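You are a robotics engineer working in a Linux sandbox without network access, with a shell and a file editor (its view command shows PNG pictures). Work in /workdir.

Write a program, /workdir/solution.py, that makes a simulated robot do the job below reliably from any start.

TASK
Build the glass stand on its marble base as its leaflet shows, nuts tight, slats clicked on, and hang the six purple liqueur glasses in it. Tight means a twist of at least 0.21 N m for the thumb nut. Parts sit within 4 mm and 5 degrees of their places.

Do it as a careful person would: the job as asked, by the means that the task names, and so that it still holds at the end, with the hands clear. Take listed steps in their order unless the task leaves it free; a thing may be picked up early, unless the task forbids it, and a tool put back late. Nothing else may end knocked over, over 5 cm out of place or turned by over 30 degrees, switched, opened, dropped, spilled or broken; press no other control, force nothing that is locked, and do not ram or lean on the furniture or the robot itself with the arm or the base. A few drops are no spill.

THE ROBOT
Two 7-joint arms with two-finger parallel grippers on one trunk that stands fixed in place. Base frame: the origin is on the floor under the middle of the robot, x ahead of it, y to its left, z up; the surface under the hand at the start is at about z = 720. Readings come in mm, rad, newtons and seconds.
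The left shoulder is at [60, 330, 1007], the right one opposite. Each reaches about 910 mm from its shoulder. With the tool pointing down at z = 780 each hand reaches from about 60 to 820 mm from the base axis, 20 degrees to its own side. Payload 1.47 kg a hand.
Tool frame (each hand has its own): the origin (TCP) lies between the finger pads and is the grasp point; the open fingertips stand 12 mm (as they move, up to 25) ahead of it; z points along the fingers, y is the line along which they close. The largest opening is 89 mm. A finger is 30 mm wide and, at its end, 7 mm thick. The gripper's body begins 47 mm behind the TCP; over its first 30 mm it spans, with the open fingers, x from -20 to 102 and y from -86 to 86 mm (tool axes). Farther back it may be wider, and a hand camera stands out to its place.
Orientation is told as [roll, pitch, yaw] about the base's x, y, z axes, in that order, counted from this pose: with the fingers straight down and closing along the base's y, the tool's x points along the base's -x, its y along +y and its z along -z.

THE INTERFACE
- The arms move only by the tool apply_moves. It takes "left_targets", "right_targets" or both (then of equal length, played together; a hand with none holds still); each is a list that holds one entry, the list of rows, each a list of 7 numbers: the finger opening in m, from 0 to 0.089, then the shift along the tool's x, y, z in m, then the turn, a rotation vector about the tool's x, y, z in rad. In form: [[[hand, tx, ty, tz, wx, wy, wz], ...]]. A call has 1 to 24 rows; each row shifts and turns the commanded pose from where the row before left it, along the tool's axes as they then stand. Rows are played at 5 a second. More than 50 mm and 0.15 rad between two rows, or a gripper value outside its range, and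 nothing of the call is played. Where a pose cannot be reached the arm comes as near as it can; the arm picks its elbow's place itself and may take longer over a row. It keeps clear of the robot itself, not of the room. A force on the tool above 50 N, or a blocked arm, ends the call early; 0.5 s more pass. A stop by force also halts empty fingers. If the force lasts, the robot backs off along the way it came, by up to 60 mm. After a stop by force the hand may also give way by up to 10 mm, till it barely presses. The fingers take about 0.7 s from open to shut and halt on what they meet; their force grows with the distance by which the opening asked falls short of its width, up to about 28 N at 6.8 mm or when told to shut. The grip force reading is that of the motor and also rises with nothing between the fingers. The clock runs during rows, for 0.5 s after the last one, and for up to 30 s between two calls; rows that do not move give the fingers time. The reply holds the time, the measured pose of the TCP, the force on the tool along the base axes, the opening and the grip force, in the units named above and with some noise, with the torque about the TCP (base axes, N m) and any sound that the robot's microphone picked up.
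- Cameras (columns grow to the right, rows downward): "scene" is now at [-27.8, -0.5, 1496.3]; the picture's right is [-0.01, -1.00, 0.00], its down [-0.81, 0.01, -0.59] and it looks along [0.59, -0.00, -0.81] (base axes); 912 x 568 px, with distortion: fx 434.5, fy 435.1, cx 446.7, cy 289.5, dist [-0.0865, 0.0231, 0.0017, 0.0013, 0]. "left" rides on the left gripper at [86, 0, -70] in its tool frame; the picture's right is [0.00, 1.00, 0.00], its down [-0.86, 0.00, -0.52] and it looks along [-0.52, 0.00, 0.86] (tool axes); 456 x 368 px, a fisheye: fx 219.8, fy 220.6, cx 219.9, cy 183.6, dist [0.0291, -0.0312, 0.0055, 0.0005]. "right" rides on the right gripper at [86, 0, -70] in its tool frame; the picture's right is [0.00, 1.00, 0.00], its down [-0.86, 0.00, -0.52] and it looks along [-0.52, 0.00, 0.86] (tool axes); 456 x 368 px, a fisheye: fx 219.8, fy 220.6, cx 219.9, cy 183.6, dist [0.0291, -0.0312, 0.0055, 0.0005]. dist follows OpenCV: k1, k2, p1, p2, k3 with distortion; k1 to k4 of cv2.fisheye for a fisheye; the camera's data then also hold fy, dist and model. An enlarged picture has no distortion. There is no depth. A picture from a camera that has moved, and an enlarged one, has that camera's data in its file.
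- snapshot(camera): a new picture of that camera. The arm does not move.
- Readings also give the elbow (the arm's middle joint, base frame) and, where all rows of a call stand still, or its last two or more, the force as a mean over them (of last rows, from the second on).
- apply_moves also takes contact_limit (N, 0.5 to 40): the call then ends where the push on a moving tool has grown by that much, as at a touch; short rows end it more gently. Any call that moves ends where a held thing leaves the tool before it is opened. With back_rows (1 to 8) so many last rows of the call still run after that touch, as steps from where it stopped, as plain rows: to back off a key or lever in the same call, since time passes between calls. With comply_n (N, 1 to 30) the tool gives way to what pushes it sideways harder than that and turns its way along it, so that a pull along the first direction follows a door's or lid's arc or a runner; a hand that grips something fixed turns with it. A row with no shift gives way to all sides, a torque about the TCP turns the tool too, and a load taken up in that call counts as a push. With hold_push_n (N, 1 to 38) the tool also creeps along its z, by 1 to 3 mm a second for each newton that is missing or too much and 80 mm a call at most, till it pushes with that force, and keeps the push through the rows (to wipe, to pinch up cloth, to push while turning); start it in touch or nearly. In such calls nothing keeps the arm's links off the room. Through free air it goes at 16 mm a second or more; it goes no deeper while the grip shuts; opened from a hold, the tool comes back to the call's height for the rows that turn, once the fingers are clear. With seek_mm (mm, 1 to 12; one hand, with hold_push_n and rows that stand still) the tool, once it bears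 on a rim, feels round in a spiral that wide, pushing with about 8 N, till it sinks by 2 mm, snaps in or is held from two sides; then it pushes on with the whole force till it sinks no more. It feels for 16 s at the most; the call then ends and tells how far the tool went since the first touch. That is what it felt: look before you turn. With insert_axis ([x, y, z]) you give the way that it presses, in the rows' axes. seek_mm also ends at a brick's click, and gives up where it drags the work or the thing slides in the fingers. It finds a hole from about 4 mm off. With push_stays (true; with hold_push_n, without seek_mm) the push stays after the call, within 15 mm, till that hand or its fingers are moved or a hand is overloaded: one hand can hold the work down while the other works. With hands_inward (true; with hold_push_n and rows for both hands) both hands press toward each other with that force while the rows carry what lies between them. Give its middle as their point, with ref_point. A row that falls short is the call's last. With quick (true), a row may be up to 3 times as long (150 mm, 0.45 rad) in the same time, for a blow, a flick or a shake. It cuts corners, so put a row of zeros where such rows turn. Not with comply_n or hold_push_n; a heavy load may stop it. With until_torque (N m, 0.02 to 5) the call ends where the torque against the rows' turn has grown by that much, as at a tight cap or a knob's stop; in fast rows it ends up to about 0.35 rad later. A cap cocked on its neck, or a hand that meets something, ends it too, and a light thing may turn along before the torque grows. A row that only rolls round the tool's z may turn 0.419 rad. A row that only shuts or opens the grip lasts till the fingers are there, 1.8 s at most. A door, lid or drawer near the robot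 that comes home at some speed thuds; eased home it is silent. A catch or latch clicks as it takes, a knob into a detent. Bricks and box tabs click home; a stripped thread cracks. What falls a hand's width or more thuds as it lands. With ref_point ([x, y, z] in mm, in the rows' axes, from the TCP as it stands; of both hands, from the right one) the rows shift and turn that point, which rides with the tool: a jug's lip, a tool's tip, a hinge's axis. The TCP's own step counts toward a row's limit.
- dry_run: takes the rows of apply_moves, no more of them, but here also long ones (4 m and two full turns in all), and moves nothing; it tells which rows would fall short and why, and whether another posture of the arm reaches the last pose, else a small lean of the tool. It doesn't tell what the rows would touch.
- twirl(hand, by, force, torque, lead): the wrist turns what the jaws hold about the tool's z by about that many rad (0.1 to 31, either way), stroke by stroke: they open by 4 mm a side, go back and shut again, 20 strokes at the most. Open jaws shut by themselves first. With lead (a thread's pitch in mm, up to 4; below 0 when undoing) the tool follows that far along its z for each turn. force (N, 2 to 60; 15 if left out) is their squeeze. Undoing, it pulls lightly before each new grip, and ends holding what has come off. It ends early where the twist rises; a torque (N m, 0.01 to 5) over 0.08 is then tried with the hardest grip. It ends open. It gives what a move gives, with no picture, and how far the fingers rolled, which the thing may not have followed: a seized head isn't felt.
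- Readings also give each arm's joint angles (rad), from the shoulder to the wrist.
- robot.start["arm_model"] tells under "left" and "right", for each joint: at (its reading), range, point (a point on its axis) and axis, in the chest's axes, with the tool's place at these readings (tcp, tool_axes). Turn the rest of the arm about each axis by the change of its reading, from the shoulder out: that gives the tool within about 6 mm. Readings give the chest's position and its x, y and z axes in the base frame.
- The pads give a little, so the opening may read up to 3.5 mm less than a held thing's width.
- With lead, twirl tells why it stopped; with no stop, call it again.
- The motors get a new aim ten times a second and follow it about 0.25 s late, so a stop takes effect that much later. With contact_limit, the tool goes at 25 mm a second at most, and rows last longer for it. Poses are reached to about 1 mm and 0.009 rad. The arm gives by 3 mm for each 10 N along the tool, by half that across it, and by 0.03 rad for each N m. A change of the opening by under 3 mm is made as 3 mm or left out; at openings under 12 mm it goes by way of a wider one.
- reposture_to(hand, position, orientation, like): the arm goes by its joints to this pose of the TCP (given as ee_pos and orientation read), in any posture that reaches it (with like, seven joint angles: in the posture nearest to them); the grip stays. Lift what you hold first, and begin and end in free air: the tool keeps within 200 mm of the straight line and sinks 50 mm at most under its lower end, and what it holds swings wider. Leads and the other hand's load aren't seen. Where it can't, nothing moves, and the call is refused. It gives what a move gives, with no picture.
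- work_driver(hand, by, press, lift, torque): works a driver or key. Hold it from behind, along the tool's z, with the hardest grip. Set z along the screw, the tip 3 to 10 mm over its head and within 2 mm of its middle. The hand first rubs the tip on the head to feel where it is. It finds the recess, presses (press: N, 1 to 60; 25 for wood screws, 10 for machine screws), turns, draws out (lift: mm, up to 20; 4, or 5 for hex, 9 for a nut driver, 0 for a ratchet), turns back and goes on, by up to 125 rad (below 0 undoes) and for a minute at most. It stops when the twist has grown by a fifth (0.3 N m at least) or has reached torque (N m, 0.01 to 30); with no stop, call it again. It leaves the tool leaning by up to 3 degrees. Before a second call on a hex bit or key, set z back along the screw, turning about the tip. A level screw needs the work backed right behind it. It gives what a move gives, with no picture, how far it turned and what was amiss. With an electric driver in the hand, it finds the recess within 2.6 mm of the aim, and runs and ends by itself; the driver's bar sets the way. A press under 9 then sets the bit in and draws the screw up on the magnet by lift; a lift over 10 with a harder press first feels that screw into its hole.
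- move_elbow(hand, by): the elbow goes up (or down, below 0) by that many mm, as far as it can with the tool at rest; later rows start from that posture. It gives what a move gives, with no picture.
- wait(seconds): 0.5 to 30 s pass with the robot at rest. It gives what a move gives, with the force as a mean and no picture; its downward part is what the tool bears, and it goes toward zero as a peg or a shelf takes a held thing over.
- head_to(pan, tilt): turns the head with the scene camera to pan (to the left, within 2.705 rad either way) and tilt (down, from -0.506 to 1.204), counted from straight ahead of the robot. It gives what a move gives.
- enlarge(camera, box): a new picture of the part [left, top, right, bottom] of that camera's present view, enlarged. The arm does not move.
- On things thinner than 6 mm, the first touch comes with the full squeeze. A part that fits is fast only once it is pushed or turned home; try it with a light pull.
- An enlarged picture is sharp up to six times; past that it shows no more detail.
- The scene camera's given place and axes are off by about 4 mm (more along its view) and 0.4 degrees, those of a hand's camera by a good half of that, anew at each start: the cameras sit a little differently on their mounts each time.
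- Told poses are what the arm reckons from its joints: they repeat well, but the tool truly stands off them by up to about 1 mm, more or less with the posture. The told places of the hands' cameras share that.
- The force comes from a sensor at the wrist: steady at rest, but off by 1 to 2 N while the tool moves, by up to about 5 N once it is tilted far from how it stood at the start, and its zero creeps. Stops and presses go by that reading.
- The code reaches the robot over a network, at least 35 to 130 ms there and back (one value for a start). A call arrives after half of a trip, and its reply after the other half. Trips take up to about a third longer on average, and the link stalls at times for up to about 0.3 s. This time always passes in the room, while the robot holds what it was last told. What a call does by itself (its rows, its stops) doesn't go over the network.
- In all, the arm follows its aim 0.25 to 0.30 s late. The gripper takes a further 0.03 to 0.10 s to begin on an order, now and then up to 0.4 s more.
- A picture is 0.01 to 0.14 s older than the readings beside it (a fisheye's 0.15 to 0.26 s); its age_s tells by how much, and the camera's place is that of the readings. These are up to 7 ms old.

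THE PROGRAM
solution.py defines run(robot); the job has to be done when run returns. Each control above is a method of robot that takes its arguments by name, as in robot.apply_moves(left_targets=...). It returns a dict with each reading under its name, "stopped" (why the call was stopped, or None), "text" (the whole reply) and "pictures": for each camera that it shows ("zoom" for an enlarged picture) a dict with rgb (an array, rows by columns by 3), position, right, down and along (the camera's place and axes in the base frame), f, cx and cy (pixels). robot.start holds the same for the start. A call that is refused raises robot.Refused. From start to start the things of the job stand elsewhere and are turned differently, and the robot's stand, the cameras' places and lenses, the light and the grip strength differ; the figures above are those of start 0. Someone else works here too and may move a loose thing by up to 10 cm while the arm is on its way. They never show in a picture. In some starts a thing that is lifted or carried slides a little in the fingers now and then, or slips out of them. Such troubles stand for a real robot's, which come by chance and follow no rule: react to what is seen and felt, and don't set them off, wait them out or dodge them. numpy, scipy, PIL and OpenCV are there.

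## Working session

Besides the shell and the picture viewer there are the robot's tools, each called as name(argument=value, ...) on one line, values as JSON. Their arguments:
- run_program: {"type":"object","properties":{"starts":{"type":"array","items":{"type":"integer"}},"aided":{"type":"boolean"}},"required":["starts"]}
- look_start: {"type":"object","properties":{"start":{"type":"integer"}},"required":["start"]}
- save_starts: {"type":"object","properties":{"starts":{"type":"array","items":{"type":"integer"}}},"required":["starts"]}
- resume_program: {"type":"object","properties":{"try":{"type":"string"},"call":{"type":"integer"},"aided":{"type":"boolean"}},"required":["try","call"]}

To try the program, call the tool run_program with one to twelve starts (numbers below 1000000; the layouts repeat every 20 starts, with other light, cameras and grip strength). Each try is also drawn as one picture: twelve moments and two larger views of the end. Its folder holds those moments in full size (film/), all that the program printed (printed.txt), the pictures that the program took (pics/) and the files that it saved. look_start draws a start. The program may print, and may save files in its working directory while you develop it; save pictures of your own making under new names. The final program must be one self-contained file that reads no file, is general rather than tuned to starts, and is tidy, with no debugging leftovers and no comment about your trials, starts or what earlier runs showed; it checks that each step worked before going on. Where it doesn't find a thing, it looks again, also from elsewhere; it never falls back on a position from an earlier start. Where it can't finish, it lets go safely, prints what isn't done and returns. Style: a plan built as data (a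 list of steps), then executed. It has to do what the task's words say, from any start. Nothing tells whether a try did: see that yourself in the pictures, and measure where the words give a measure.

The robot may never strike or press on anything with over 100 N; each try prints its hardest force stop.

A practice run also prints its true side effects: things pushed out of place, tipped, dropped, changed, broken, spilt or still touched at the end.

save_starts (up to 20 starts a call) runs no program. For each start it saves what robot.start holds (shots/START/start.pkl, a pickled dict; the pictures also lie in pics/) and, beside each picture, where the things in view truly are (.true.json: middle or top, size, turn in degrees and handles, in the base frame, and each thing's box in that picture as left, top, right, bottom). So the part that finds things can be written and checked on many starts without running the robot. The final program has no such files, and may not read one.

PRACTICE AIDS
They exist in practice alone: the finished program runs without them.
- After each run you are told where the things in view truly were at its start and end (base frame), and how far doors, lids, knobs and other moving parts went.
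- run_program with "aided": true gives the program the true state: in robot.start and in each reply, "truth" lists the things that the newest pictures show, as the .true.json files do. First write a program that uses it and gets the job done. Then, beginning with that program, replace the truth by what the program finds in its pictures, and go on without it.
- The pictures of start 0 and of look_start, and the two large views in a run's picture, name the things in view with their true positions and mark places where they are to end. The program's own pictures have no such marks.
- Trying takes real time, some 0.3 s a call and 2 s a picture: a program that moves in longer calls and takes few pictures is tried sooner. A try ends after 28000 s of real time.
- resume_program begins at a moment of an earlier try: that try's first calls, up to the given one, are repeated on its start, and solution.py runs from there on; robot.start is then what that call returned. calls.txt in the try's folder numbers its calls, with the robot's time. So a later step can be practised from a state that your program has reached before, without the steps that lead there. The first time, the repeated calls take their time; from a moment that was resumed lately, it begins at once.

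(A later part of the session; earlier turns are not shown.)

```bash
cd /workdir; cat dev/hooks.py; cat dev/lg.sh dev/lf.sh dev/mo.py dev/ld.py; ls runs | tail -30; df -h . | tail -1
```

```text
# ---- dev hooks
import time as _time, os as _os, sys as _sys, pickle as _pickle, traceback as _tb
from PIL import Image as _Image
np.set_printoptions(precision=2,suppress=True,linewidth=170)
import builtins as _b
def print(*a,**k):
    with open('log.txt','a') as f: _b.print(*a,file=f)
    if not str(a[0]).startswith((' ','STEP')): _b.print(*a,flush=True)
_N=[0]; _T0=_time.time()
def dbg(tag,view,items=()):
    im=view.rgb.copy()
    for shape,pose in items:
        if pose is None: continue
        pts=match_edges(view,shape,pose,view.pose,3)[0]
        for u in view.project(carry(pose,pts)): cv2.circle(im,tuple(np.round(u*16).astype(int)),8,(0,255,0),-1,cv2.LINE_AA,4)
    _N[0]+=1; cv2.putText(im,'%d %s'%(_N[0],tag),(4,26),0,0.45,(255,255,0),1,cv2.LINE_AA)
    _Image.fromarray(im).save('d%03d_%s.jpg'%(_N[0],tag.split()[0]),quality=85); return _N[0]
def P(p): return 'None' if p is None else ('(%.1f %.1f %.1f|%.3f %.3f %.3f)'%(*p[:3,3],*(tilt_of(p if p[2,2]<0 else p@DOWN)[:2]),heading(p))).replace('-0.000','0').replace('0.000','0').replace(' 720.0|0 0 ','|').replace(' 0.0',' .0').replace('-0.0','-.0')
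def extra(t): return ' '.join(l for l in t.split('\n') if not l.startswith(('left_','right_','time_s','chest','head','left joints','right joints','stopped in','stops so far')))
class Counted:
    def __init__(s,r,n=0): s.r=r; s.n=n; s.start=r.start; s.Refused=r.Refused; s.t=0
    def __getattr__(s,k):
        if k.startswith('__') or k=='r': raise AttributeError(k)
        f=getattr(s.r,k)
        def call(**a):
            s.n+=1
            try: r=f(**a)
            except s.Refused as e: print("      #%d REFUSED"%s.n,k,str(e)[:300],a.get("like"),a.get("position")); raise
            s.t=r.get("time_s",s.t)
            h=a.get('hand') or ('left' if 'left_targets' in a else 'right' if 'right_targets' in a else None)
            if h and (r.get('stopped') or extra(r['text']).strip() or 'hold_push_n' in a or k!='apply_moves'):
                print('      #%d %s'%(s.n,k.replace('apply_moves','')),' '.join('%s=%s'%(x[:4],y) for x,y in a.items() if 'targets' not in x and x not in('hand','like','position','orientation')),r[h+'_ee_pos'],'F',r[h+'_ft_force'],'w',r[h+'_grip_width'],'|',(r.get('stopped') or '').replace('the force on the tool changed by as much as was asked','TOUCH').split('; the commanded')[0].replace('stopped in ','')[:90],'|',extra(r['text'])[:160])
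            return r
        return call
def _ids():
    d={'kind:'+k.name:k for k in KINDS+FALLEN+(BASE,STUD)}; d['found']=FOUNDATION
    for st in PLAN:
        if st.part is not None and not any(v is st.part for v in d.values()): d['part:'+st.name]=st.part
    for n in ('Job','Arm','Camera','Bench','Part'): d['class:'+n]=globals()[n]
    return d
def save_state(job,name):
    ids={id(v):k for k,v in _ids().items()}; ids[id(job.robot)]='robot'
    for c in [job.scene]+[a.camera for a in job.arms]: c.lens={k:v for k,v in c.lens.items() if k!='rgb'}
    class K(_pickle.Pickler):
        def persistent_id(s,o): return ids.get(id(o))
    with open(name,'wb') as f: K(f).dump((job.robot.n,job))
def load_state(robot,name):
    ids=_ids(); ids['robot']=robot
    class U(_pickle.Unpickler):
        def persistent_load(s,k): return ids[k]
    robot.n,job=U(open(name,'rb')).load(); return job
_fit=fit; _last={}
def fit(shape,pose,views,*a,**k):
    r=_fit(shape,pose,views,*a,**k); r.args=(shape,views); _last['fit']=r; return r
_best=best_fit
def best_fit(*a):
    r=_best(*a); _last['fit']=r; return r
def _wrap(cls,name,after,before=None):
    f=getattr(cls,name)
    def g(self,*a,**k):
        pre=before(self,*a) if before else None
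        try: r=f(self,*a,**k)
        except Trouble as e: after(self,a,e,pre); raise
        after(self,a,r,pre); return r
    setattr(cls,name,g)
def _lastdbg(tag):
    r=_last['fit']
    if not hasattr(r,'args'): return 'no fit'
    return 'q%.2f d%s'%(r.quality,[dbg(tag+' q%.2f'%r.quality,v,[(r.args[0],r.pose)]) for v in r.args[1]])
_wrap(Bench,'locate',lambda s,a,r,pre:print('   locate',r,P(pre),'->',P(s.stand),_lastdbg('locate')),lambda s,*a:s.stand)
_wrap(Bench,'update',lambda s,a,r,pre:print('   update d%d'%dbg('update',a[0],[(p.kind.shape,p.pose) for p in s.loose]),' '.join('%s(%.0f,%.0f)%d%s'%(''.join(w[0] for w in p.kind.name.split())+'^'*int(p.pose[2,3]>TABLE+12),*p.pose[:2,3],100*p.quality,'' if p in pre else '*') for p in sorted(s.loose,key=lambda p:p.kind.name))),lambda s,*a:list(s.loose))
_wrap(Job,'check_hold',lambda s,a,r,pre:s.held and print('   hold',r or '',P(pre),'->',P(s.held.pose),'q%.2f d%d'%(s.held.quality,dbg('hold',a[0],[(s.held.kind.shape,s.arm.pose@s.held.pose)]))),lambda s,*a:s.held.pose)
_wrap(Job,'aim',lambda s,a,r,pre:print('   aim',r or '',P(pre),'->',P(s.bench.stand),_lastdbg('aim')),lambda s,*a:s.bench.stand)
_wrap(Job,'measure',lambda s,a,r,pre:print('   measure',P(s.bench.stand@a[0].pose),'->',P(r.pose),_lastdbg('measure')))
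_wrap(Job,'grasp',lambda s,a,r,pre:print('   grasped',r,'w',s.arm.width),lambda s,g:print('   grasp',g.arm.name,g.part.kind.name,P(g.part.pose),'tool',P(g.tool),'room %.1f play %d wrist %.2f'%(g.room,g.play,g.arm.wrist(g.tool))))
_wrap(Job,'seat',lambda s,a,r,pre:print('   seated',r or '',P(s.arm.pose),'home',P(a[1]())))
_wrap(Job,'set_aside',lambda s,a,r,pre:None,lambda s,p,*a:print('   SET ASIDE',p.kind.name,P(p.pose)))
_wrap(Job,'put_down',lambda s,a,r,pre:print('   put down',r or '',P(s.arm.pose)))
_wrap(Job,'search',lambda s,a,r,pre:None,lambda s,k:print('   SEARCH',k.name))
_wrap(Job,'drag',lambda s,a,r,pre:None,lambda s,k:print('   DRAG',k))
_wrap(Arm,'calibrate',lambda s,a,r,pre:print('   cal',_lastdbg('cal'),s.camera.correction[:3,3],turn_between(np.eye(4),s.camera.correction)*1000))
_wrap(Arm,'unwind',lambda s,a,r,pre:print('   UNWIND',s.pose[:3,3].round(),pre,'->',np.array(s.joints)),lambda s:np.array(s.joints))
_wrap(Arm,'roll',lambda s,a,r,pre:a[1]<.1 and print('      twist',s.torque[2],s.force))
for _st in PLAN: _st.action=getattr(Job,_st.action.__name__)
def _before(job,step):
    i=PLAN.index(step); print('STEP %d %s  call %d t %.0f real %.0f'%(i,step.name,job.robot.n,job.robot.t,_time.time()-_T0),flush=True)
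    print('   joints',job.arm.name,np.array(job.arm.joints)); save_state(job,'ck%02d.pkl'%i)
_wrap(Job,'perform',lambda s,a,r,pre:None,_before)
_outline=outline
def outline(v,k,g):
    r=_outline(v,k,g)
    if _sys._getframe(1).f_code.co_name=='grasp': print('   close',P(g),'->',P(r.pose),'q%.2f d%d'%(r.quality,dbg('close',v,[(k.shape,r.pose)])))
    return r
_run=run
RESUME=None; UNTIL=None
def run(robot):
    robot=Counted(robot)
    if RESUME:
        job=load_state(robot,'/workdir/runs/%s/ck%02d.pkl'%RESUME)
        for step in PLAN[RESUME[1]:UNTIL]: job.perform(step)
    elif UNTIL:
        job=Job(robot)
        for step in PLAN[:UNTIL]: job.perform(step)
    else: _run(robot)
    print('END call %d t %.0f real %.0f'%(robot.n,robot.t,_time.time()-_T0))
#!/bin/bash
# lg.sh run fromstep tostep [egrep -v pattern]
awk -v a=$2 -v b=$3 '/^STEP/{n=$2} n>=a&&n<=b' /workdir/runs/$1/log.txt | grep -v "apply_moves.*|  | stops so far" | egrep -v "${4:-^   update|grasped True}" | sed 's/stopped in //; s/the force on the tool changed.*now l[a-z ]*/TOUCH/; s/ 720.0 | 0.000 0.000//g; s/apply_moves //; s/stops so far.*//' | cut -c1-${W:-200}
#!/bin/bash
# lf.sh run fromstep tostep : compact log, updates reduced to fallen/raised finds of the step's kind
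awk -v a=$2 -v b=$3 '/^STEP/{n=$2} n>=a&&n<=b' /workdir/runs/$1/log.txt | python -c "
import sys,re
pat=sys.argv[1]; last=None
for l in sys.stdin:
    if l.startswith('   update'):
        w=l.split(); k=[x for x in w[2:] if re.match(pat,x)]
        key=[re.sub(r'\d\d\d?\*?$','',x) for x in k]
        if key!=last: print('   upd',w[1],*k)
        last=key
    elif not l.startswith(('   locate True','   joints','   grasped True','      twist')) and 'reposture' not in l and 'UNWIND' not in l: print(l.rstrip().replace(' 720.0','')[:${W:-170}])
" "${4:-.}"
# mo.py cols run:d,d,d ... -> /tmp/m.png, every tile scaled to 456 high or 520 wide
import sys,glob
from PIL import Image, ImageDraw
cols=int(sys.argv[1]); ims=[]
for a in sys.argv[2:]:
    r,ds=a.split(':'); p,s=r.split('/')
    for d in ds.split(','):
        f=glob.glob('/workdir/runs/%03d_start%s/d%03d_*'%(int(p),s,int(d)))[0]; im=Image.open(f).convert('RGB')
        k=min(456/im.height,640/im.width); im=im.resize((int(im.width*k),int(im.height*k)),Image.LANCZOS)
        ImageDraw.Draw(im).text((4,4),s,fill=(255,0,0)); ims.append(im)
rows=[ims[i:i+cols] for i in range(0,len(ims),cols)]
W=Image.new('RGB',(max(sum(i.width for i in r) for r in rows),sum(max(i.height for i in r) for r in rows))); y=0
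for r in rows:
    x=0
    for i in r: W.paste(i,(x,y)); x+=i.width
    y+=max(i.height for i in r)
W.save('/tmp/m.png')
import sys,types
src=open('/workdir/dev/core.py').read()+open('/workdir/dev/hooks.py').read()
m=types.ModuleType('solution'); sys.modules['solution']=m; exec(compile(src,'sol','exec'),m.__dict__)
globals().update({k:v for k,v in m.__dict__.items() if not k.startswith("__")}); from PIL import Image
from builtins import print
class R:
    n=0; Refused=Exception
def ck(run,i): return load_state(R(),'/workdir/runs/%s/ck%02d.pkl'%(run,i))
def barepic(b):
    im=np.dstack([b.bare*160]*3).astype(np.uint8)
    for p in b.loose: im[footprint(p.cloud)]=dict(post=(255,0,0),beam=(255,128,0),nut=(255,255,0),slat=(0,255,255),glass=(255,0,255))[p.kind.upright.name]
    im[footprint(b.standing()[0].cloud)]=255
    return cv2.resize(im[::-1,::-1].copy(),None,fx=3,fy=3,interpolation=cv2.INTER_NEAREST)
030_start72
030_start77
030_start79
030_start80
030_start81
030_start83
031_start82
031_start88
031_start90
031_start91
031_start92
031_start93
031_start94
031_start95
031_start96
031_start97
031_start98
031_start99
032_start141
032_start142
032_start143
032_start144
032_start145
032_start146
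032_start147
032_start148
032_start149
032_start151
032_start153
032_start154
/dev/vda        252G  2.5G   79G   4% /
```

```bash
cd /workdir; for s in 141 142 143 144 145 146 147 148 149 151 153 154; do echo "== $s: $(grep -c '^DROP' runs/032_start$s/log.txt) drops; $(tail -1 runs/032_start$s/log.txt | cut -c1-100)"; done; ls runs/032_start148 | head -5; ls runs/032_start148/pics | wc -l; cat dev/vw.py
```

```text
== 141: 1 drops; DROP post hover at [496.  71. 785.] stand [119.   0.  65.]
== 142: 1 drops; FAILED could not stand the near post in its socket
== 143: 1 drops; DROP post hover at [583. -38. 785.] stand [118.   0.  65.]
== 144: 2 drops; FAILED could not stand the near post in its socket
== 145: 5 drops; FAILED could not set the near nut on its stud
== 146: 8 drops; DROP slat hover at [459.  33. 896.] stand [-27.   1. 176.]
== 147: 5 drops; DROP nut hover at [363. -58. 902.] stand [-118.    0.  182.]
== 148: 2 drops; FAILED could not stand the near post in its socket
== 149: 4 drops; FAILED could not set the near nut on its stud
== 151: 3 drops; FAILED could not lay the beam on the studs
== 153: 1 drops; DROP post hover at [636. 112. 785.] stand [119.   0.  65.]
== 154: 4 drops; FAILED could not set the near nut on its stud
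calls.txt
ck00.pkl
ck01.pkl
ck02.pkl
ck03.pkl
0
from ld import *
import json,glob,re,functools
@functools.cache
def thumbs(run):
    fs=sorted(glob.glob('/workdir/runs/%s/pics/*_zoom.png'%run))
    return fs,np.array([np.asarray(Image.open(f).convert('RGB').resize((24,24),Image.BOX),float) for f in fs])
@functools.cache
def jobof(run): return ck(run,2 if glob.glob("/workdir/runs/%s/ck02*"%run) else 1)
def picfile(run,d):
    f=glob.glob('/workdir/runs/%s/d%03d_*'%(run,d))[0]; t=np.asarray(Image.open(f).resize((24,24),Image.BOX),float)
    fs,ts=thumbs(run); return fs[np.abs(ts-t)[...,[0,2]].mean((1,2,3)).argmin()]
def viewf(run,f,arm,width=None):
    pic=json.load(open(f[:-3]+'json')); pic['rgb']=np.asarray(Image.open(f).convert('RGB'))
    a=jobof(run).arms[arm=='right']; tool=camera_pose(pic)@inverse(a.mount)
    hand=[] if width is None else [box_solid(tool,l-1.5,h+1.5) for l,h in hand_boxes(width) if h[0]<80]
    return View(pic,a.camera,hand),tool
def view(run,d,arm,width=None): return viewf(run,picfile(run,d),arm,width)
def nums(s): return [float(x) for x in re.findall(r'-?\d*\.?\d+',s)]
def holdpose(s):
    a=nums(s); return tool_at(a[:3],0,(a[3],a[4],0)) @ frame(yaw=0) if False else a
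def holds(prefix,kindname=None):
    """(run,arm,kind,n,d,before,after,q)"""
    for f in sorted(glob.glob('/workdir/runs/%s_*/log.txt'%prefix)):
        run=f.split('/')[-2]
        for l in open(f):
            m=re.match(r'   grasp (\w+) (\w+)',l)
            if m: arm,kind=m.groups();n=0
            m=re.match(r'   hold  \((.*?)\) -> \((.*?)\) q([\d.]+) d(\d+)',l)
            if m:
                if kindname in (None,kind): yield run,arm,kind,n,int(m[4]),nums(m[1]),nums(m[2]),float(m[3])
                n+=1
def aspose(a):
    # inverse of hooks.P for a held part (z axis down in the tool frame)
    best=None
    p=tool_at(a[:3],a[5],(a[3],a[4],0))
    for _ in range(3): p=p@frame(yaw=-wrap(a[5]-heading(p)))
    return p
def overlay(v,shape,pose,name,scale=2):
    im=cv2.resize(v.rgb,None,fx=scale,fy=scale,interpolation=cv2.INTER_CUBIC)
    pts=match_edges(v,shape,pose,v.pose,3)[0]
    for u in v.project(carry(pose,pts))[::2]: cv2.circle(im,tuple(np.round(((u+.5)*scale-.5)*16).astype(int)),10,(0,255,0),-1,cv2.LINE_AA,4)
    Image.fromarray(im).save('/workdir/view/'+name); return '/workdir/view/'+namels: cannot access 'runs/032_start148/pics': No such file or directory
```

```bash
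cd /workdir; W=170 dev/lf.sh 032_start148 3 5 '(l?p)' | head -90
```

```text
STEP 3 stand the far post in its socket  call 20 t 19 real 53
   upd d10 p(448,341)77* p(497,329)65*
   grasp left post (496.7 329.5|-0.510) tool (496.7 329.5 829.8|0 0 2.631) room 13.1 play 9 wrist 2.63
   close (496.7 329.5|-0.510) -> (495.6 328.8|-0.426) q0.75 d11
   hold  (0.3 -0.3 109.7|0 -.002 0) -> (1.2 -0.5 110.2|0.008 .010 0) q0.90 d12
      #39   [494.9, 329.8, 1015.4] F [0.0, -0.1, 0.1] w 27.3 |  | heard: thud
DROP post rise at [497. 330. 905.] stand [ 52. 259. 185.]
Trying to stand the far post in its socket: the post slipped out of the fingers.
   upd d15 p(445,341)84*
   upd d16 p(444,341)88*
   upd d17 p(445,341)88*
   measure (567.0 71.4 740.0|0 0 .017) -> (565.7 70.3 760.9|0 .007 .016) q0.18 d[18]
   CHECK PLACE []
   upd d19 p(446,341)89*
   grasp left post (446.0 340.7|0.346) tool (446.0 340.7 829.8|0 0 0.346) room 28.1 play 9 wrist 0.32
   close (446.0 340.7|0.346) -> (445.0 341.8|0.316) q0.76 d21
   hold  (0.7 0.7 109.4|-.005 .007 .007) -> (1.6 0.4 109.6|-.006 .018 .006) q0.98 d22
   hold  (1.6 0.4 109.6|-.006 .018 .006) -> (1.6 0.7 109.6|-.007 .019 .006) q0.87 d23
   hold  (1.6 0.7 109.6|-.007 .019 .006) -> (1.6 0.2 109.6|-.005 .020 .006) q0.92 d25
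   aim  (449.8 69.7|0.018) -> (449.8 69.9|0.017) q0.99 d[26]
      #90  cont=4 [567.5, 72.5, 849.6] F [0.4, 0.8, 0.5] w 24.0 | row 9 (left hand): TOUCH |
      #91  hold=12 [568.4, 72.0, 849.5] F [-2.7, 2.5, 11.3] w 24.0 |  |
   seated  (568.4 72.0 849.5|-.007 -.016 .023) home (567.2 72.3 849.6|-.004 -.020 .023)
   measure (567.8 71.9 740.0|0 0 .017) -> (568.2 72.0 739.7|0 .003 .021) q0.79 d[27]
STEP 4 stand the near post in its socket  call 95 t 184 real 419
   measure (331.9 68.0 740.0|0 0 .017) -> (330.3 67.8 760.7|-.010 .012 .014) q0.32 d[28]
   CHECK PLACE []
   SEARCH post
   upd d29
   upd d35 lp(315,607)60*
   upd d36
   SEARCH post
   upd d44 lp(315,594)60*
   grasp left lying post (315.3 593.7 724.2|0.105 .006 -1.513) tool (315.7 586.1 759.3|0.604 .035 -1.513) room 39.7 play 9 wrist 3.98
   close (315.3 593.7 724.2|0.105 .006 -1.513) -> (315.4 591.6 722.5|-.035 -.002 -1.499) q0.22 d47
   upd d48
   grasped False w 32.7
   SEARCH post
   upd d55 lp(315,606)60*
   upd d56
   SEARCH post
   upd d64 lp(315,608)60*
   upd d65
   SEARCH post
   upd d74 lp(534,243)84*
   upd d75 lp(535,245)97*
   upd d76 lp(536,245)92*
   SET ASIDE glass (503.1 245.1|0)
   grasp left glass (503.6 246.0|0) tool (503.6 246.0 843.2|0 0 1.309) room 18.4 play 9 wrist 1.50
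   close (503.6 246.0|0) -> (503.4 246.4|0) q0.72 d78
   hold  (-0.5 0.4 123.3|0.003 0 .004) -> (-0.5 -.0 123.5|0.003 -.001 .004) q0.82 d79
   hold  (-0.5 -.0 123.5|0.003 -.001 .004) -> (-0.5 0.5 123.1|-.002 0 .004) q0.81 d81
      #323  cont=2.5 [350.4, 359.7, 843.1] F [-0.3, 0.3, -0.3] w 35.6 | row 8 (left hand): TOUCH |
   put down  (350.2 359.9 887.8|-.005 .002 0.789)
   upd d83 lp(535,245)95*
   SET ASIDE glass (528.2 186.0|0)
   grasp left glass (527.9 186.6|0) tool (527.9 186.6 843.2|0 0 0.524) room 27.8 play 9 wrist 0.82
   close (527.9 186.6|0) -> (527.9 187.2|0) q0.73 d85
   hold  (-0.1 -0.7 123.9|0.003 -.004 -.002) -> (-0.1 -0.9 123.7|0.007 -.003 -.002) q0.80 d86
   hold  (-0.1 -0.9 123.7|0.007 -.003 -.002) -> (0.3 -0.8 123.8|0.008 -.001 -.002) q0.86 d88
      #357  cont=5.0 [329.9, 550.0, 911.7] F [-0.2, 0.0, 0.0] w 35.1 | row 9 (left hand): TOUCH |
   put down something is in the way (329.9 550.0 911.7|-.003 .009 1.573)
Trying to stand the near post in its socket: something is in the way.
   upd d91 lp(530,244)69*
   upd d92 lp(529,244)69*
   hold  (0.3 -0.8 123.8|0.008 -.001 -.002) -> (0.2 -1.0 123.7|0.008 -.001 -.002) q0.94 d95
      #372  cont=2.5 [550.7, -110.2, 843.7] F [-0.4, 0.0, 0.4] w 35.1 | row 8 (left hand): TOUCH |
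   put down  (550.5 -110.1 888.3|0.009 .004 .003)
   measure (331.3 67.8 740.0|0 0 .016) -> (330.2 67.8 760.6|-.010 .006 .009) q0.33 d[96]
   CHECK PLACE []
   upd d97 lp(536,245)100*
   grasp right lying post (535.6 244.7 721.4|0.033 .011 -1.252) tool (537.2 239.9 757.0|0.508 0.168 -1.252) room 8.8 play 9 wrist 2.13
   close (535.6 244.7 721.4|0.033 .011 -1.252) -> (535.0 244.4 721.4|0.033 .011 -1.253) q0.95 d99
   hold  (-14.2 -0.1 33.7|0.003 -0.506 .001) -> (-14.2 0.1 33.5|0.003 -0.507 .001) q0.92 d100
   upd d101
   hold  (54.3 .0 58.0|0.001 1.063 .001) -> (54.5 -0.4 58.2|0.004 1.063 -.002) q0.92 d102
      #405  cont=5.0 [550.4, 277.0, 808.7] F [1.5, 0.3, -0.5] w 24.0 |  | the right wrist leant on something, up to 9 N
      #406  cont=2.5 [559.8, 282.1, 812.4] F [1.4, 0.4, -0.9] w 24.0 | row 13 (right hand): the arm was blocked (hand on something outside) | the right wrist leant on som
      #407   [560.0, 282.1, 812.6] F [1.3, 0.4, -0.4] w 33.2 |  | hardest press of base, trunk or arm so far: 45 N
      #408   [558.9, 242.4, 832.8] F [1.2, 0.7, -0.2] w 33.2 |  | the right wrist leant on something, up to 12 N hardest press of base, trunk or arm so far: 45 N
   put down  (558.9 242.4 832.8|1.088 -.023 1.567)
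      #409   [558.6, 241.7, 969.3] F [0.8, 0.3, -0.4] w 33.2 |  | hardest press of base, trunk or arm so far: 45 N
      #410   [396.8, -267.9, 1011.1] F [0.9, 0.2, 0.5] w 33.2 |  | hardest press of base, trunk or arm so far: 45 N
      #411   [329.5, -480.4, 1028.1] F [0.7, 0.4, 1.0] w 33.2 |  | hardest press of base, trunk or arm so far: 45 N
      #412   [551.2, 299.1, 929.1] F [-0.4, -0.6, -0.5] w 88.3 |  | hardest press of base, trunk or arm so far: 45 N
      #413   [550.8, 300.3, 929.4] F [-0.3, -0.3, -0.3] w 88.3 |  | hardest press of base, trunk or arm so far: 45 N
   upd d103 p(562,313)90*
      #415   [550.7, 300.4, 929.4] F [-0.6, -0.1, -0.5] w 88.3 |  | hardest press of base, trunk or arm so far: 45 N
   grasp left post (562.4 312.6|-0.346) tool (562.4 312.6 829.8|0 0 1.225) room 64.2 play 9 wrist 1.26
      #417   [562.1, 312.2, 929.6] F [-0.5, -0.1, -0.2] w 88.3 |  | hardest press of base, trunk or arm so far: 45 N
```

```bash
cd /workdir; W=170 dev/lf.sh 032_start148 3 5 '(l?p)' | grep -v "|  | hardest press" | tail -n +85 | head -70
```

```text
      #431   [331.2, 68.0, 1013.6] F [-0.7, -0.2, -0.4] w 27.3 |  | heard: thud hardest press of base, trunk or arm so far: 45 N
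DROP post fly at [332.  68. 904.] stand [-117.    0.  184.]
Trying to stand the near post in its socket: the post slipped out of the fingers.
   upd d109
   measure (331.3 67.9 740.0|0 0 .016) -> (330.2 69.2 760.8|0.003 .004 .012) q0.18 d[112]
   CHECK PLACE []
   SEARCH post
   upd d113 p^(355,58)74*
   upd d114
   SEARCH post
   upd d116 p^(355,58)76*
   upd d117
   SEARCH post
   upd d119 p^(355,59)74*
   upd d120
   SEARCH post
   upd d122 p^(355,58)75*
   upd d123
   SEARCH post
   upd d125 p^(355,58)76*
   upd d126
   SEARCH post
   upd d128 p^(355,58)74*
   upd d129
Trying to stand the near post in its socket: no post could be picked up.
   measure (331.5 67.6 740.0|0 0 .015) -> (330.0 68.7 760.8|0 .011 .015) q0.20 d[136]
   CHECK PLACE []
   SEARCH post
   upd d137 p^(355,58)75*
   upd d138
   SEARCH post
   upd d140 p^(355,59)72*
   upd d141
   SEARCH post
   upd d143 p^(355,58)73*
   upd d144
   SEARCH post
   upd d146 p^(355,58)74*
   upd d147
   SEARCH post
   upd d149 p^(355,58)75*
   upd d150
   SEARCH post
   upd d152 p^(355,58)73*
   upd d153
Trying to stand the near post in its socket: no post could be picked up.
   measure (331.4 67.3 740.0|0 0 .016) -> (330.0 68.5 760.9|0.003 .012 -.017) q0.17 d[160]
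   CHECK PLACE []
   SEARCH post
   upd d161 p^(355,58)74*
   upd d162
   SEARCH post
   upd d164 p^(355,58)75*
   upd d165
   SEARCH post
   upd d167 p^(355,58)74*
   upd d168
   SEARCH post
   upd d170 p^(355,58)74*
   upd d171
   SEARCH post
   upd d173 p^(355,58)72*
   upd d174
   SEARCH post
   upd d176 p^(355,58)74*
   upd d177
Trying to stand the near post in its socket: no post could be picked up.
FAILED could not stand the near post in its socket
```

```bash
cd /workdir; python dev/mo.py 3 32/148:110,113,114; ls runs/032_start148 | grep -v "^d[0-9]" | tr '\n' ' '
```

```text
calls.txt ck00.pkl ck01.pkl ck02.pkl ck03.pkl ck04.pkl film.png log.txt printed.txt solution.py 
```

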